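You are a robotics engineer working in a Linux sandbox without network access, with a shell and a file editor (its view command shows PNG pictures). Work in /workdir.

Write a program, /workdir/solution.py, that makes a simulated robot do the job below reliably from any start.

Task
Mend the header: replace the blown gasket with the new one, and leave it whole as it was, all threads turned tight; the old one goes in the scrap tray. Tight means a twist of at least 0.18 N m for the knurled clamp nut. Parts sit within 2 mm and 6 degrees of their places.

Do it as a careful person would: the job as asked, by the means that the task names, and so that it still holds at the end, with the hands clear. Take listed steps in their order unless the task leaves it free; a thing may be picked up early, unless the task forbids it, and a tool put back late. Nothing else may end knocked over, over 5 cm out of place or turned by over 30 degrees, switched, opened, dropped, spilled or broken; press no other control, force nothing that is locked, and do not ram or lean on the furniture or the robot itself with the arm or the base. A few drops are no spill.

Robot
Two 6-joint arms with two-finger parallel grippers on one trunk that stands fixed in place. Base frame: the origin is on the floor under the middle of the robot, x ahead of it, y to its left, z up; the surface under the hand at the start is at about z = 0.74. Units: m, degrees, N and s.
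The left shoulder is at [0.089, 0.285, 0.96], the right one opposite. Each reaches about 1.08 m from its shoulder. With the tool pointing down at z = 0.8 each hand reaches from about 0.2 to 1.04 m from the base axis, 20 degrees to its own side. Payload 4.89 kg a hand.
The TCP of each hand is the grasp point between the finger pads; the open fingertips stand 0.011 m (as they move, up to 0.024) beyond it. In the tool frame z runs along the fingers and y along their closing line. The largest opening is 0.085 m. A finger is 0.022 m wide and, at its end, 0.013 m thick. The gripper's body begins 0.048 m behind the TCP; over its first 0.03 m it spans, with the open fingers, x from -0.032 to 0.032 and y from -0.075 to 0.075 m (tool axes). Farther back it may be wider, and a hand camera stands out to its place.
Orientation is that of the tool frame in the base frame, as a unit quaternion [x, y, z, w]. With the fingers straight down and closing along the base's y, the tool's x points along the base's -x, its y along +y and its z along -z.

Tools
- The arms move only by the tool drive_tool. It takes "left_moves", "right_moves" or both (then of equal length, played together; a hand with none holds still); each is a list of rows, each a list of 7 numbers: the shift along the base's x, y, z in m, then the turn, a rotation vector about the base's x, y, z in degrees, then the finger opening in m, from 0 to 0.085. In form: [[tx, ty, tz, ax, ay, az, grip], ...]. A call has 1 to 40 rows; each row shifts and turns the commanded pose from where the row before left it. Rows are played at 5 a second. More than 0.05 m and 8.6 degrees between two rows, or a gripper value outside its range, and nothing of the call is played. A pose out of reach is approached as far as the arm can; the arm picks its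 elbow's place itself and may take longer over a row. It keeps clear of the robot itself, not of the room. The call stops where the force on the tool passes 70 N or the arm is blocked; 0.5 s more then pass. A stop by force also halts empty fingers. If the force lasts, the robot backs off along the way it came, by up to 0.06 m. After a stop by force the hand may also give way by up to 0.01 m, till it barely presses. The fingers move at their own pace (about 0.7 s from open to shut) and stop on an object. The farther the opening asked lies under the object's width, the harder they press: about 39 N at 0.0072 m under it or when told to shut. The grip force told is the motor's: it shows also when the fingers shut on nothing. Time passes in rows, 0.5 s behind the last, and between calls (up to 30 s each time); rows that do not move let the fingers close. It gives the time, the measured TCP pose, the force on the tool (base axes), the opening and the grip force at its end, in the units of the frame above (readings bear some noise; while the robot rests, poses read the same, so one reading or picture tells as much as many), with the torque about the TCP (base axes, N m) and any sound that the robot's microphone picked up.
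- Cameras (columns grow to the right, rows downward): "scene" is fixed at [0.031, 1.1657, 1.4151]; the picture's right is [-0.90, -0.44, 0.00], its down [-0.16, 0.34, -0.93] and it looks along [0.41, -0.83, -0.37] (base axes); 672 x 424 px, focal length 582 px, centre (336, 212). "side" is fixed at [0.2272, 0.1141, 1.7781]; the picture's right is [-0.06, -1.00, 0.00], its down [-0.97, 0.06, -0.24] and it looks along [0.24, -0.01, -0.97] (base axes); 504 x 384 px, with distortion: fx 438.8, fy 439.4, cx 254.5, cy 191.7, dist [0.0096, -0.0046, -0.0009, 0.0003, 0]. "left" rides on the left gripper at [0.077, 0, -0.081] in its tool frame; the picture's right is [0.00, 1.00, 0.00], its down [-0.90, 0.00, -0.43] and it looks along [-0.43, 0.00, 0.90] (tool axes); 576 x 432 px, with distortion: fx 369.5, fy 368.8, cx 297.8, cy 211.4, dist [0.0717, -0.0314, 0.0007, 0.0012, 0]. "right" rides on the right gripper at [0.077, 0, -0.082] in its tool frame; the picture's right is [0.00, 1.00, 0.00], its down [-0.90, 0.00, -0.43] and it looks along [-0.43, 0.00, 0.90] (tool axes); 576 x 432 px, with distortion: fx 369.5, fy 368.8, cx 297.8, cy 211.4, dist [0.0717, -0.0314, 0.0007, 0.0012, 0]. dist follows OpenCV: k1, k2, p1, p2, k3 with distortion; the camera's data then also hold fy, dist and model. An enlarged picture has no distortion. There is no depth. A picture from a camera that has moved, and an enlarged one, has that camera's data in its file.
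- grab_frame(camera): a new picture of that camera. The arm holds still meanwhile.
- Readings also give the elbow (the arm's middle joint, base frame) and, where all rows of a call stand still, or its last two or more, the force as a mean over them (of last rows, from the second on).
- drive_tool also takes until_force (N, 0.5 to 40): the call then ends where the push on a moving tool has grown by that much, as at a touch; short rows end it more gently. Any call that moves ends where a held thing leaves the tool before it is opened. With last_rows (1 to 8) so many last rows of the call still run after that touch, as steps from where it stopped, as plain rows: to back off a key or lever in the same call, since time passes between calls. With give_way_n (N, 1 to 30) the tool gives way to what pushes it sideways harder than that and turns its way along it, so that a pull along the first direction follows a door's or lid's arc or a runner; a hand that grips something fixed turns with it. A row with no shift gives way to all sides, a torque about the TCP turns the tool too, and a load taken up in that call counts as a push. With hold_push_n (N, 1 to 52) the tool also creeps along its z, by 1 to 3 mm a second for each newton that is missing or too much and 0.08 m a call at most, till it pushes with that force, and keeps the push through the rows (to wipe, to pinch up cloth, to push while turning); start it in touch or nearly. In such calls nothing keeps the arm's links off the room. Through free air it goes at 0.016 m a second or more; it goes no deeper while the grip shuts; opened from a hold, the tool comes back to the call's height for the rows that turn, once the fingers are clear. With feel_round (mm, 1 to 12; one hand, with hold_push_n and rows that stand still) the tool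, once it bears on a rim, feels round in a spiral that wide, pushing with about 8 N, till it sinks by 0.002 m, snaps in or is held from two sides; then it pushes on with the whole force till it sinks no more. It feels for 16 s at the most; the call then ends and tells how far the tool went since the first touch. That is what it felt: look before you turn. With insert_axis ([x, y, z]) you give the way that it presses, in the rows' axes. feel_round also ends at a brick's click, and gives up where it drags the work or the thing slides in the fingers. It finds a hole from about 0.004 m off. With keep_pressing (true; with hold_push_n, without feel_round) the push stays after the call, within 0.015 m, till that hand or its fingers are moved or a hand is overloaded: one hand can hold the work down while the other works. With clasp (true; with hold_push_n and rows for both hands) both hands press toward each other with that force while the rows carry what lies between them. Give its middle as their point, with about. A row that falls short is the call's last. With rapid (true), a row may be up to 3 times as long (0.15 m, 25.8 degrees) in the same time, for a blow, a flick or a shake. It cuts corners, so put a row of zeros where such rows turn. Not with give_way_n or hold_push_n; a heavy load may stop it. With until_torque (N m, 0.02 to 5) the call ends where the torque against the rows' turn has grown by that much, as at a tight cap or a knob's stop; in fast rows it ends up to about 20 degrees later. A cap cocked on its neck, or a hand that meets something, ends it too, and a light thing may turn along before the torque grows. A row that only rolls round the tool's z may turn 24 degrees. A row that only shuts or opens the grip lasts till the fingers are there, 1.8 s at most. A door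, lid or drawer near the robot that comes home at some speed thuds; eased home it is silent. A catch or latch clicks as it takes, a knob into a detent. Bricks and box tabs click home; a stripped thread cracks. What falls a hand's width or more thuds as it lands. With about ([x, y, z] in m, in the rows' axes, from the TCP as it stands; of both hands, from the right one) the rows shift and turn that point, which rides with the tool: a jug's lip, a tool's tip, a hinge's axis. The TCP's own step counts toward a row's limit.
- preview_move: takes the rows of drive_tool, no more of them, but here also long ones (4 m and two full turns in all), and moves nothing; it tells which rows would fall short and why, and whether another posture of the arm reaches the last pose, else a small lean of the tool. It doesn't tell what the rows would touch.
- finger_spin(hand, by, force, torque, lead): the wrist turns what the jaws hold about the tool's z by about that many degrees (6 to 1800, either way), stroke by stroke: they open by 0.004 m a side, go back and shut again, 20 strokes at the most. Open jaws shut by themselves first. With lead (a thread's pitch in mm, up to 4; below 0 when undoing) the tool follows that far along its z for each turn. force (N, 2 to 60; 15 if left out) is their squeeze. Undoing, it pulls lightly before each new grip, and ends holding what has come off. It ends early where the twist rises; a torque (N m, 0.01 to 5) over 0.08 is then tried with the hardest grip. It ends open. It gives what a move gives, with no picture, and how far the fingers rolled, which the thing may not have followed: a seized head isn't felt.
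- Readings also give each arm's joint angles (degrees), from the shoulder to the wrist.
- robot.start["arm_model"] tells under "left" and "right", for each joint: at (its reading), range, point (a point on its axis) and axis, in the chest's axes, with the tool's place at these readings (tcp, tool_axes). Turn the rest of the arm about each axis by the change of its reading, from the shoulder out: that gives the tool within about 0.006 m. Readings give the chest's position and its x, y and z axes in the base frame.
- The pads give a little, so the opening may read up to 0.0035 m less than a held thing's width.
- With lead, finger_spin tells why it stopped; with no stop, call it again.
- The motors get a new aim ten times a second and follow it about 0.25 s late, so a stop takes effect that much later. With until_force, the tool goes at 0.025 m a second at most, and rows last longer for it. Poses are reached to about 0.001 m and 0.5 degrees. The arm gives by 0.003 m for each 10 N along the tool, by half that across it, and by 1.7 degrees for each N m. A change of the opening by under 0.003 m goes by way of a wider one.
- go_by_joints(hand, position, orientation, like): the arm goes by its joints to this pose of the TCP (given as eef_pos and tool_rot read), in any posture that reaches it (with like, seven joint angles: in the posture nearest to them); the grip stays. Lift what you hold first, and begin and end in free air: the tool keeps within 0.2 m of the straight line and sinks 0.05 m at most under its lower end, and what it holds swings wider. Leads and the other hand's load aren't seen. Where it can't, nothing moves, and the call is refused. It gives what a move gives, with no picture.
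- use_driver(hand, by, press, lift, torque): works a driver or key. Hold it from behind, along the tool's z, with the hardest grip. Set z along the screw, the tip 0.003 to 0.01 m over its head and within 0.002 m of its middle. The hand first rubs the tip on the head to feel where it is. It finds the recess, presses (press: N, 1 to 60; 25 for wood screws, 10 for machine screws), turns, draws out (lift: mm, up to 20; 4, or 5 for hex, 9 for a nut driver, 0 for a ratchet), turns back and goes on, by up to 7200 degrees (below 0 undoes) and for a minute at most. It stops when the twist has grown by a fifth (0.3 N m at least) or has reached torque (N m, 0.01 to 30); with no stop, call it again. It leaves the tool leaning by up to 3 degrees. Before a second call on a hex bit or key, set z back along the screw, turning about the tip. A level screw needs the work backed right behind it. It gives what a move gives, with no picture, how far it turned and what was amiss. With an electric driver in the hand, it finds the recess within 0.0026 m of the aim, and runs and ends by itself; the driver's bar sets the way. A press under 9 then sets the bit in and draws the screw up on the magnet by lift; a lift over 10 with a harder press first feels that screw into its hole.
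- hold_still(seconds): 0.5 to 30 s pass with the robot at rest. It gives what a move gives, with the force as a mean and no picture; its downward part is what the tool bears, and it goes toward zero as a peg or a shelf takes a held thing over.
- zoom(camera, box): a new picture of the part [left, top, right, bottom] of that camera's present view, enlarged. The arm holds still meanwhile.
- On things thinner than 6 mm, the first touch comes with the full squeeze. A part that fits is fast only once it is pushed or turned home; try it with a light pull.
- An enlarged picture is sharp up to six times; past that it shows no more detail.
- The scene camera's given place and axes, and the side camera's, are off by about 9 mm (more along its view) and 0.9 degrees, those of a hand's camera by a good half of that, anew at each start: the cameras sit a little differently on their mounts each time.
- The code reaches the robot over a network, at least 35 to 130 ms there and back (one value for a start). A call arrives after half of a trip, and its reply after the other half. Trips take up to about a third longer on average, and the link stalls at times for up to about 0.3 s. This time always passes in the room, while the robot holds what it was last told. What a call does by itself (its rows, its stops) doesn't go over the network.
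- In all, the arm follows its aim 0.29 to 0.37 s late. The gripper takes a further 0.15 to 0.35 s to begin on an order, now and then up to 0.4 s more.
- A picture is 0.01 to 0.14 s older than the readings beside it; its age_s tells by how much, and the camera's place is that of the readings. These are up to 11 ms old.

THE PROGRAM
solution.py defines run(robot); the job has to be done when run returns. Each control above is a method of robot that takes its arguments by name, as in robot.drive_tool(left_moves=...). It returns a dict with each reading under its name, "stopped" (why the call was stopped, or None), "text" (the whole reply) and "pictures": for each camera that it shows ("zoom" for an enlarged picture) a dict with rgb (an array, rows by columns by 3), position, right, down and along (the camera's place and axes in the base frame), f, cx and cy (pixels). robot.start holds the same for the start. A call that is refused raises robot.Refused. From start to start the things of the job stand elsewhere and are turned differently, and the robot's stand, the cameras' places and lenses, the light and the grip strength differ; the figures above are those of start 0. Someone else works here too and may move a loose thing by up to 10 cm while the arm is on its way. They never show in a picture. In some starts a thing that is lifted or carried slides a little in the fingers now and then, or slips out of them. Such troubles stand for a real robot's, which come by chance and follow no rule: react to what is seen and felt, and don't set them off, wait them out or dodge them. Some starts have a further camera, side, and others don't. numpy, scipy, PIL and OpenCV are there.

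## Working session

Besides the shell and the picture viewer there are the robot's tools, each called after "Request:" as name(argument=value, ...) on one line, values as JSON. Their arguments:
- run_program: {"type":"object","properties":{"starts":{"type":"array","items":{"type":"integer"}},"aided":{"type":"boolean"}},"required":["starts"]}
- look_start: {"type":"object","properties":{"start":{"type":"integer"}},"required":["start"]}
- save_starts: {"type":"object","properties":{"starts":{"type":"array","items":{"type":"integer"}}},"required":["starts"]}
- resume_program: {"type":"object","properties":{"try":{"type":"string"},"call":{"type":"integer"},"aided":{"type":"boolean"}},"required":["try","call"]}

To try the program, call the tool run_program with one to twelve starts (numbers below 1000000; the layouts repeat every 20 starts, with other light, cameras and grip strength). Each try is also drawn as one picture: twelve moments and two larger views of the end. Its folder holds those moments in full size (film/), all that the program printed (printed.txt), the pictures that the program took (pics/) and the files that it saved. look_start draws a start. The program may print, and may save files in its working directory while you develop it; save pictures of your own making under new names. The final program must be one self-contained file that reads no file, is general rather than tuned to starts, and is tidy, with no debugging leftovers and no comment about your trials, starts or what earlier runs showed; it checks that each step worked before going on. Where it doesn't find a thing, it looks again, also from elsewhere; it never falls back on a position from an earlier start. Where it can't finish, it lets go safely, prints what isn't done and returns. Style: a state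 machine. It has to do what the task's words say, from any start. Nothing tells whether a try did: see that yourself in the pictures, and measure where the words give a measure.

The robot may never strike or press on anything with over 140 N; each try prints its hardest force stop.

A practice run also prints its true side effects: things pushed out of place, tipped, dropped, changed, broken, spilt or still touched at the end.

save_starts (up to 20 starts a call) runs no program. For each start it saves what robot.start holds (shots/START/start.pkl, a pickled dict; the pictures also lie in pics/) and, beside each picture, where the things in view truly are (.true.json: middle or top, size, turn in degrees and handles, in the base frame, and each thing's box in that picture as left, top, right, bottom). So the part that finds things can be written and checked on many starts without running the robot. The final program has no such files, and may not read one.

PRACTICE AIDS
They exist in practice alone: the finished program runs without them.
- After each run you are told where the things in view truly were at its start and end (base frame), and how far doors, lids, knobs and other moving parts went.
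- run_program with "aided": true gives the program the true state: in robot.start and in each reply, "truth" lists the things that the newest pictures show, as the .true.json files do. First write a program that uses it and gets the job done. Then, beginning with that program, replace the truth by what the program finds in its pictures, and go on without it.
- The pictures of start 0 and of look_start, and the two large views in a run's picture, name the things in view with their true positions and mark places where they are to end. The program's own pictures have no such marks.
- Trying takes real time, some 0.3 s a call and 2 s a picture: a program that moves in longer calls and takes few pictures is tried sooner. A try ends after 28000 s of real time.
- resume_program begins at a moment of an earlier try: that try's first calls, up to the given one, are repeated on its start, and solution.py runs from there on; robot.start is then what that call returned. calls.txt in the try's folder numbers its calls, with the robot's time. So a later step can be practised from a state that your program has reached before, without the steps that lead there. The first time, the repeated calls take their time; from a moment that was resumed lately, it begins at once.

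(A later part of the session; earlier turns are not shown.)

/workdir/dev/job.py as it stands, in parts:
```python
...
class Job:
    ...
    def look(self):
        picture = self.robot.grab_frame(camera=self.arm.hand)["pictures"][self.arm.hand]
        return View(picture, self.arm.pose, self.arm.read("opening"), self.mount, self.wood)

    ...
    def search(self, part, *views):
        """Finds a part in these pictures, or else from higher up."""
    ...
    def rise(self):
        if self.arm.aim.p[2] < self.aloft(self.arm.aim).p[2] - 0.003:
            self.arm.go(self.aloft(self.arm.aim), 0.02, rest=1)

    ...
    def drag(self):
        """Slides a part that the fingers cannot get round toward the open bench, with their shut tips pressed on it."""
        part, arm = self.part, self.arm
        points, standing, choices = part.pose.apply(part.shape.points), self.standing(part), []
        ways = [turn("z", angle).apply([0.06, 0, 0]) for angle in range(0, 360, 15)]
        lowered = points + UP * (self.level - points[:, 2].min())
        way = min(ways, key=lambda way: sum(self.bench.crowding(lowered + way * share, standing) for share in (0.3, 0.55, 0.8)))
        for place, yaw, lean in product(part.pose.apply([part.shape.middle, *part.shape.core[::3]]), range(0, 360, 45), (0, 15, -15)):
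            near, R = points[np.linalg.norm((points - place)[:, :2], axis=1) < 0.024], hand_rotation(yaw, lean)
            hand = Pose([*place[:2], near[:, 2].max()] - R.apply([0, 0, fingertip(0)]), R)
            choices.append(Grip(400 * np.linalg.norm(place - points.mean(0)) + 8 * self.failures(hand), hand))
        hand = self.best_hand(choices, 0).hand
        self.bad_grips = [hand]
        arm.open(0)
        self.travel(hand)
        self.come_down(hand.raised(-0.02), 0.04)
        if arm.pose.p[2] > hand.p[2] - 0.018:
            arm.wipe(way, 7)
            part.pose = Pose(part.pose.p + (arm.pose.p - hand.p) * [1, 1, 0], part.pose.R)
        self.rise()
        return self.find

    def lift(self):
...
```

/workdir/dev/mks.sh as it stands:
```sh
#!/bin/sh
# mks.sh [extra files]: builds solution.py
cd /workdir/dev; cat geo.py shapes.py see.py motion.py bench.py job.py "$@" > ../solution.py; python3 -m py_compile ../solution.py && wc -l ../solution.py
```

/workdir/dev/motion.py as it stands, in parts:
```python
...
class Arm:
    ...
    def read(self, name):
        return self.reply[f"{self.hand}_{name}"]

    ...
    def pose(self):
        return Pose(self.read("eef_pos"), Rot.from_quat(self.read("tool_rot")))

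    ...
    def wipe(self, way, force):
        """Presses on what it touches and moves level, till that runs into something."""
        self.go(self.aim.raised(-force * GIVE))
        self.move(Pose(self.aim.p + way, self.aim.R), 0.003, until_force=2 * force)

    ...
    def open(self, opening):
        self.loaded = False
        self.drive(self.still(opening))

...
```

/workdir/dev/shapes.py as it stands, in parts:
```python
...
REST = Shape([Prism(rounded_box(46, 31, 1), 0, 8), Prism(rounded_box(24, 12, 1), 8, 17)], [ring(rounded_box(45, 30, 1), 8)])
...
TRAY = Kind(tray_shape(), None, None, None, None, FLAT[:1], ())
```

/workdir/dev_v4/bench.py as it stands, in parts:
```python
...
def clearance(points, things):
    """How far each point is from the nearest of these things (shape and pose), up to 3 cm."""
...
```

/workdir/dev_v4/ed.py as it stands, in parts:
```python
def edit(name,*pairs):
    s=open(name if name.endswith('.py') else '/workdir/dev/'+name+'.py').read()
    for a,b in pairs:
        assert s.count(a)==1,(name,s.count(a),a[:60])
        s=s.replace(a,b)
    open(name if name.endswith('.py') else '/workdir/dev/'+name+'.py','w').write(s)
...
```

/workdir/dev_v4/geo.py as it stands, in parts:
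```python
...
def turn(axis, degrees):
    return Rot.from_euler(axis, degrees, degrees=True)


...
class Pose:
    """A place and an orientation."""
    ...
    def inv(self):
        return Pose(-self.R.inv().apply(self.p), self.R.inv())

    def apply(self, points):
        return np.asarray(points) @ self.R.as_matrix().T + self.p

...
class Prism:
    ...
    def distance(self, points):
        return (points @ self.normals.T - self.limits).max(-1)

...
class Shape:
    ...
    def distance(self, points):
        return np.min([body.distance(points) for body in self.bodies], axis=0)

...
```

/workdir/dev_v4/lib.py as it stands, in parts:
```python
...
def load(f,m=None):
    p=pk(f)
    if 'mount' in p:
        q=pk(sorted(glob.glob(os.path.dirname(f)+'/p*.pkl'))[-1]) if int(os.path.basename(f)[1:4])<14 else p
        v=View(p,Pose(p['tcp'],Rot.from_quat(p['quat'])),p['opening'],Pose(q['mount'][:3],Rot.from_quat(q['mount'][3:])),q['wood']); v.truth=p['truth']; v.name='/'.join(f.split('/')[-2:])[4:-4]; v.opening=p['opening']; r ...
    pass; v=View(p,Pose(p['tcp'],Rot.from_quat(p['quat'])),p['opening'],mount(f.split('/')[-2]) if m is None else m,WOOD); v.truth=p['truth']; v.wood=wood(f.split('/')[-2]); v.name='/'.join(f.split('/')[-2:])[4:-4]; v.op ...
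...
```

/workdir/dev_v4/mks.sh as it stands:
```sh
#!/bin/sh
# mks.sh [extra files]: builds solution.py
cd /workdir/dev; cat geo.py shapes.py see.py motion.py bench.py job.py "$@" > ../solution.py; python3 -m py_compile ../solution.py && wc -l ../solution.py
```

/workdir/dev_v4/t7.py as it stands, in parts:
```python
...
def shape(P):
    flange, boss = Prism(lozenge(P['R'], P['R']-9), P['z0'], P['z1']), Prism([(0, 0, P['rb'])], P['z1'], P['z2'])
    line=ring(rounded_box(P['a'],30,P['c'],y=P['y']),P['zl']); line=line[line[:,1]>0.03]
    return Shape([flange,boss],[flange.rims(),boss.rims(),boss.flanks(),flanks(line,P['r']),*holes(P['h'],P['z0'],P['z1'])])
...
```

```bash
cd /workdir/dev; cp -r /workdir/dev /workdir/dev_v5 2>/dev/null; cat ed.py; cat lib.py | head -40; cat > t30.py <<'EOF'
# how close do the carry routes pass to the tray and the gasket rest?
import glob,json,numpy as np
exec(open('geo.py').read()); exec(open('shapes.py').read())
def up(a): return None if a is None else Pose(a[:3],Rot.from_quat(a[3:]))
seen=set()
for f in sorted(glob.glob('/workdir/runs/0[12]*/states.json')+glob.glob('/workdir/runs/0[12]*/*/states.json')):
    s=int(f.split('start')[1].split('/')[0])%20
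    d=json.load(open(f))['states']
    st=[v for v in d.values() if v['steps'][0][0]=='old gasket']
    if not st or s in seen: continue
    seen.add(s); v=st[0]; H=up(v['header']); P={n:(up(a),up(b)) for n,a,b,c in v['parts']}
    out=[]
    for n in ('first nut','second nut','yoke','casting'):
        a,b=P[n]; line=np.linspace(a.p,b.p,30); line[:,2]=H.p[2]+0.002
        out.append('%s(%4.0f,%4.0f) t%3.0f r%3.0f'%(n[0],*(b.p-H.p)[:2]*1e3,1e3*TRAY.shape.distance(P['scrap tray'][1].inv().apply(line)).min(),1e3*REST.distance(up(v['rest']).inv().apply(line)).min()))
    print(s,'tray',np.round((P['scrap tray'][1].p-H.p)[:2]*1e3),'rest',np.round((up(v['rest']).p-H.p)[:2]*1e3),' '.join(out))
EOF
python3 t30.py
```

```text
def edit(name,*pairs):
    s=open(name if name.endswith('.py') else '/workdir/dev/'+name+'.py').read()
    for a,b in pairs:
        assert s.count(a)==1,(name,s.count(a),a[:60])
        s=s.replace(a,b)
    open(name if name.endswith('.py') else '/workdir/dev/'+name+'.py','w').write(s)
def between(name,a,b):
    s=open(name if name.endswith('.py') else '/workdir/dev/'+name+'.py').read(); i=s.index(a); return s[i:s.index(b,i)] if b else s[i:]
import sys,glob,pickle,os,json,time
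exec(''.join(open(f'/workdir/dev/{n}.py').read() for n in ('geo','shapes','see','motion','bench','job')))
SHAPES={'new gasket':NEW_GASKET.shape,'old gasket':OLD_GASKET.shape,'casting':CASTING.shape,'yoke':YOKE.shape,'nut':NUT.shape,'tray':TRAY.shape}
np.set_printoptions(suppress=True,linewidth=200,precision=2)
def files(run,tag): return sorted(glob.glob(f'/workdir/runs/{run}/p*_{tag}.pkl'))
def pk(f):
    p=pickle.load(open(f,'rb'))
    if p['rgb'].ndim<3: p['rgb']=cv2.imdecode(p['rgb'],1)
    return p
def mount(run):
    f=f'/workdir/runs/{run}/mount2.json'
    if not os.path.exists(f):
        V=[load(x,Pose()) for x in files(run,'[sv]?')]; m=V[0].hand.inv()*camera_pose(pk(files(run,'s0')[0]))
        for v in V: v.set_mount(m)
        m,n=calibrate(V,m); json.dump([*m.p,*m.R.as_quat()],open(f,'w'))
    m=json.load(open(f)); return Pose(m[:3],Rot.from_quat(m[3:]))
def load(f,m=None):
    p=pk(f)
    if 'mount' in p:
        q=pk(sorted(glob.glob(os.path.dirname(f)+'/p*.pkl'))[-1]) if int(os.path.basename(f)[1:4])<14 else p
        v=View(p,Pose(p['tcp'],Rot.from_quat(p['quat'])),p['opening'],Pose(q['mount'][:3],Rot.from_quat(q['mount'][3:])),q['wood']); v.truth=p['truth']; v.name='/'.join(f.split('/')[-2:])[4:-4]; v.opening=p['opening']; return v
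    pass; v=View(p,Pose(p['tcp'],Rot.from_quat(p['quat'])),p['opening'],mount(f.split('/')[-2]) if m is None else m,WOOD); v.truth=p['truth']; v.wood=wood(f.split('/')[-2]); v.name='/'.join(f.split('/')[-2:])[4:-4]; v.opening=p['opening']; return v
NAMES={'new gasket':'new gasket','old gasket':'blown gasket','casting':'header casting','yoke':'clamp yoke','nut':'knurled clamp nut','tray':'scrap tray'}
HALF={'new gasket':(0,0,1),'old gasket':(0,0,1),'casting':(0,29,16.5),'yoke':(0,0,17),'nut':(0,0,8),'tray':(0,0,4)}
def truth(v,k):
    return [Pose(t.get('centre') or t['top'],turn('z',t['yaw']))*Pose(-np.array(HALF[k])*MM) for t in v.truth or [] if t['name']==NAMES[k]]
def draw(v,items,sc=2,box=None):
    im=cv2.resize(v.rgb,None,fx=sc,fy=sc,interpolation=cv2.INTER_CUBIC)
    for sh,pose in items:
        e=sh.edges_from(pose.inv().apply(v.eye))[0]; e=e[v.shows(pose.apply(e))]
        for u in (v.project(pose.apply(e[:,:3]))+.5)*sc-.5: cv2.circle(im,tuple(np.round(u).astype(int).tolist()),1,(0,255,255) if sh.paint else (255,0,255),-1)
    if box: im=np.ascontiguousarray(im[int(box[1]*sc):int(box[3]*sc),int(box[0]*sc):int(box[2]*sc)])
    cv2.putText(im,v.name,(4,14),0,0.5,(255,255,0),1); return im
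def sheet(ims,cols,out='/workdir/pics/m.png'):
    ims=list(ims)
    while len(ims)%cols: ims.append(ims[0]*0)
    cv2.imwrite(out,np.vstack([np.hstack(ims[j:j+cols]) for j in range(0,len(ims),cols)])[:,:,::-1])
def diff(a,b,period=360):
    return np.r_[(a.p-b.p)*1e3,(a.yaw-b.yaw+period/2)%period-period/2,a.tilt]
```

```bash
cd /workdir/runs; ls | tr '\n' ' '; echo; ls 026* | head -20; find . -name states.json | wc -l;  find . -name states.json | head -3
```

```text
002_start0 003_start0 004_start0 005_start0 006_start0 006_start7 007_start0 008_start0 009_start0 010_start0 011_start0 012_start1 012_start12 012_start3 013_start1 013_start10 013_start11 013_start12 013_start2 013_start3 013_start4 013_start5 013_start6 013_start7 013_start8 013_start9 014_start1 015_start1 016_start1 017_start1 018_start1 019_start1 020_start1 021_start13 021_start14 022_start15 022_start16 022_start17 022_start18 022_start19 022_start20 022_start21 022_start22 022_start23 022_start24 022_start25 022_start32 023_start18 023_start26 023_start27 023_start28 023_start29 023_start30 024_start18 024_start26 024_start27 024_start28 024_start29 024_start30 024_start31 024_start33 024_start34 024_start35 024_start36 024_start37 025_start18 025_start26 025_start27 025_start28 025_start29 025_start30 025_start31 025_start33 025_start34 025_start35 025_start36 025_start37 026_start38 026_start39 026_start40 026_start41 026_start42 026_start43 026_start44 026_start45 026_start46 026_start47 026_start48 026_start49 027_start38 028_start18 028_start28 028_start30 028_start32 028_start33 028_start38 028_start42 028_start44 028_start46 029_start50 029_start51 029_start52 029_start53 029_start54 029_start55 029_start56 029_start57 029_start58 029_start59 029_start60 029_start61 030_start53 031_start53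 032_start53 033_start53 034_start52 035_start53 036_start52 037_start52 038_start52 
026_start38:
calls.txt
film.png
printed.txt
solution.py

026_start39:
calls.txt
film.png
printed.txt
solution.py

026_start40:
calls.txt
film.png
printed.txt
solution.py

026_start41:
calls.txt
9
./033_start53/states.json
./037_start52/states.json
./031_start53/states.json
```

```bash
cd /workdir; df -h . | tail -1; du -sh runs shots pics 2>/dev/null; ls runs/029_start61 | head -8; ls runs/029_start61 | wc -l;  ls shots | tr '\n' ' '; ls shots/0/pics 2>/dev/null
```

```text
/dev/vda        252G  4.1G   78G   6% /
2.6G	runs
82M	shots
26M	pics
calls.txt
film
film.png
log.json
p001_findheader_.pkl
p002_measureheader_.pkl
p003_measureheader_.pkl
p004_measureheader_.pkl
69
0 1 10 11 12 13 14 15 16 17 18 19 2 3 4 5 6 7 8 9 000_left.json
000_left.png
000_left.true.json
000_right.json
000_right.png
000_right.true.json
000_scene.json
000_scene.png
000_scene.true.json
000_side.json
000_side.png
000_side.true.json
```

```bash
cd /workdir; for d in runs/02[2-9]_*; do echo -n "$(basename $d):$(ls $d | wc -l) "; done; echo; python3 - <<'EOF'
import json,glob,numpy as np
for s in range(20):
    T={}
    for f in glob.glob(f'/workdir/shots/{s}/pics/*.true.json'):
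        d=json.load(open(f)); d=d if isinstance(d,list) else d.get('things',d)
        for t in d: T[t['name']]=t
    c=lambda n: np.array(T[n].get('centre') or T[n].get('top'))[:2]
    H=c('clamp yoke')
    print(s,np.round(H*1e3),'tray',np.round((c('scrap tray')-H)*1e3),T['scrap tray']['yaw'],'gasket',np.round((c('new gasket')-H)*1e3),T['new gasket']['yaw'])
EOF
```

```text
022_start15:6 022_start16:6 022_start17:6 022_start18:6 022_start19:6 022_start20:6 022_start21:6 022_start22:6 022_start23:6 022_start24:6 022_start25:6 022_start32:6 023_start18:6 023_start26:6 023_start27:6 023_start28:6 023_start29:6 023_start30:6 024_start18:40 024_start26:85 024_start27:49 024_start28:72 024_start29:62 024_start30:29 024_start31:40 024_start33:44 024_start34:42 024_start35:27 024_start36:80 024_start37:96 025_start18:105 025_start26:48 025_start27:111 025_start28:78 025_start29:73 025_start30:74 025_start31:79 025_start33:103 025_start34:63 025_start35:73 025_start36:113 025_start37:147 026_start38:4 026_start39:4 026_start40:4 026_start41:4 026_start42:4 026_start43:4 026_start44:4 026_start45:4 026_start46:4 026_start47:4 026_start48:4 026_start49:4 027_start38:6 028_start18:92 028_start28:102 028_start30:92 028_start32:88 028_start33:91 028_start38:92 028_start42:100 028_start44:92 028_start46:120 029_start50:86 029_start51:96 029_start52:91 029_start53:69 029_start54:109 029_start55:77 029_start56:74 029_start57:134 029_start58:77 029_start59:81 029_start60:75 029_start61:69 
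0 [527. 125.] tray [-132. -191.] -93.0 gasket [ -15. -198.] -107.0
1 [427.  75.] tray [-125.  -96.] -76.0 gasket [  44. -195.] -86.0
2 [527. 125.] tray [-100. -156.] -95.0 gasket [  52. -220.] -90.0
3 [527. 125.] tray [-137.   63.] -94.0 gasket [ -87. -108.] -84.0
4 [627.  75.] tray [-125. -113.] 85.0 gasket [   6. -218.] -93.0
5 [627.  75.] tray [-163. -103.] -86.0 gasket [ -27. -159.] -107.0
6 [577. 175.] tray [-119. -122.] -91.0 gasket [ -15. -188.] -97.0
7 [527.  25.] tray [-134. -193.] -72.0 gasket [   9. -204.] -98.0
8 [527.  75.] tray [-110. -152.] -81.0 gasket [  39. -181.] -99.0
9 [427.  75.] tray [-142.  -86.] -85.0 gasket [ -29. -210.] -84.0
10 [527. 175.] tray [-151. -171.] -86.0 gasket [ -17. -153.] -104.0
11 [427.  75.] tray [-137. -198.] -55.0 gasket [  22. -166.] -95.0
12 [877. 125.] tray [-142. -112.] -109.0 gasket [  23. -194.] -74.0
13 [427.  75.] tray [-101. -198.] -86.0 gasket [  38. -148.] -74.0
14 [477. 125.] tray [-129. -103.] -91.0 gasket [  28. -201.] -86.0
15 [427.  75.] tray [-136. -127.] -107.0 gasket [   5. -205.] -113.0
16 [527.  25.] tray [-117. -142.] -113.0 gasket [  51. -143.] -100.0
17 [527. 125.] tray [-138. -173.] -103.0 gasket [ -13. -212.] -80.0
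18 [427. 175.] tray [-111. -174.] -83.0 gasket [  13. -151.] -101.0
19 [477.  75.] tray [-118. -125.] -63.0 gasket [  34. -199.] -70.0
```

```bash
cd /workdir/dev; cat > t30.py <<'EOF'
import glob,json,numpy as np
exec(open('geo.py').read()); exec(open('shapes.py').read())
for f in sorted(glob.glob('/workdir/runs/02[89]*/log.json')):
    s=int(f.split('start')[1].split('/')[0])%20
    T={}
    for g in glob.glob(f'/workdir/shots/{s}/pics/*.true.json'):
        d=json.load(open(g)); d=d if isinstance(d,list) else d.get('things',d)
        for t in d: T[t['name']]=t
    P=lambda n: Pose([*(T[n].get('centre') or T[n].get('top'))[:2],0.74],turn('z',T[n]['yaw']))
    H=P('clamp yoke'); L=json.load(open(f)); out=[]
    ends=[a for a,b in zip(L,L[1:]) if a['state']=='lay_down' and b['state']!='lay_down']
    for e in ends[:4]:
        b=np.array(e['pos']); line=np.linspace(H.p,b,30); line[:,2]=0.742
        out.append('(%4.0f,%4.0f) t%3.0f r%3.0f'%(*(b-H.p)[:2]*1e3,1e3*TRAY.shape.distance(P('scrap tray').inv().apply(line)).min(),1e3*REST.distance(P('new gasket').inv().apply(line)).min()))
    print(s,' '.join(out))
EOF
python3 t30.py
```

```text
18 (-100, -69) t 34 r 78 (-141,  70) t122 r100 (  11,-260) t 64 r -2 (-170,   0) t 99 r100
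8 ( -30,-139) t 32 r 43 (  19,-271) t 66 r -2 (-151,  69) t101 r132 (-120, -20) t 63 r131
10 (-141,  72) t138 r107 (-100, -72) t 29 r 61 (  19,-271) t114 r -2 (-149,   0) t 99 r101
12 (-151,  88) t 91 r147 ( -18,-121) t 64 r 35 ( -69,-219) t 51 r 29 (-117,  19) t 63 r147
13 ( -99, -68) t 60 r 90 (-142,  71) t140 r107 (  23,-270) t 67 r -2 (-120,  -1) t125 r107
18 ( -99, -68) t 35 r 78 (-111,  81) t124 r100 (   8,-259) t 62 r -2 (-152,  10) t104 r100
2 (-140,  71) t103 r174 (  12,-182) t 52 r  9 ( -24,-231) t 33 r 39 (   9,-129) t 52 r 47
4 (  20,-109) t 79 r 64 ( -79,-221) t 16 r 36 (-158,  71) t 74 r171 ( -98,  10) t 55 r171
6 (  19,-119) t 76 r 26 (-152,  81) t 81 r142 (  19,-269) t 73 r -2 (-122,   9) t 59 r140
10 (-142,  69) t138 r107 (-139,  70) t138 r107 (-100, -69) t 31 r 63 (  21,-240) t115 r -2
11 (-140, -68) t 48 r104 (-140,  70) t164 r117 (-149,  68) t162 r117 ( -48,-139) t 58 r 34
12 ( -10,-118) t 68 r 37 (-141,  90) t 93 r147 ( -69,-219) t 51 r 29 (-119,  20) t 64 r147
13 ( -99, -71) t 57 r 88 (-141,  69) t140 r107 (   8,-110) t 68 r -2
14 (-151,  20) t 45 r156 (  -0,-119) t 79 r 37 ( -51,-223) t 41 r 30 (-118,  89) t 77 r156
15 (-138,  78) t100 r150 (  20,-290) t 75 r -2 ( -23, -88) t 48 r 65
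16 (-141,  70) t107 r 97 (  19,-300) t 53 r  3 ( -15,-141) t 35 r 34
17 ( -99, -68) t 42 r115 (-141,  71) t139 r161 (  20,-129) t 92 r 34 (-159,   1) t 96 r161
18 (-109, -71) t 33 r 79 (-142,  72) t122 r100 (   5,-115) t 73 r -2 (   9,-262) t 62 r -2
19 (  -1,-112) t 62 r 48 ( -23, -78) t 57 r 87 ( -51,-219) t  7 r 28 (-107,  46) t 82 r153
0 (-101, -69) t 54 r101 (  21,-120) t100 r 39 (-113,  52) t147 r148 (-151,  71) t147 r148
1 (  -1,-109) t 68 r 44 (-112,-216) t -1 r 79 ( -26,-152) t 36 r 35
```

```bash
cd /workdir/dev; python3 - <<'EOF'
from ed import *
edit('job',("""            arm.wipe(way, 7)
            part.pose = Pose(part.pose.p + (arm.pose.p - hand.p) * [1, 1, 0], part.pose.R)
        self.rise()
        return self.find
""","""            arm.wipe(way, 3 if at_tray else 7)
            part.pose = Pose(part.pose.p + (arm.pose.p - hand.p) * [1, 1, 0], part.pose.R)
        self.rise()
        if at_tray:  # it is loose, and may have come along
            self.search(self.tray, self.look())
        return self.find
"""),
("""        ways = [turn("z", angle).apply([0.06, 0, 0]) for angle in range(0, 360, 15)]
""","""        at_tray = clearance(points, [(TRAY.shape, self.tray.pose)]).min() < 0.003
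        ways = [turn("z", angle).apply([0.02 if at_tray else 0.06, 0, 0]) for angle in range(0, 360, 15)]
"""))
edit('motion',("until_force=2 * force)","until_force=force + 7)"))
EOF
./mks.sh hook.py
```

```text
1773 ../solution.py
```

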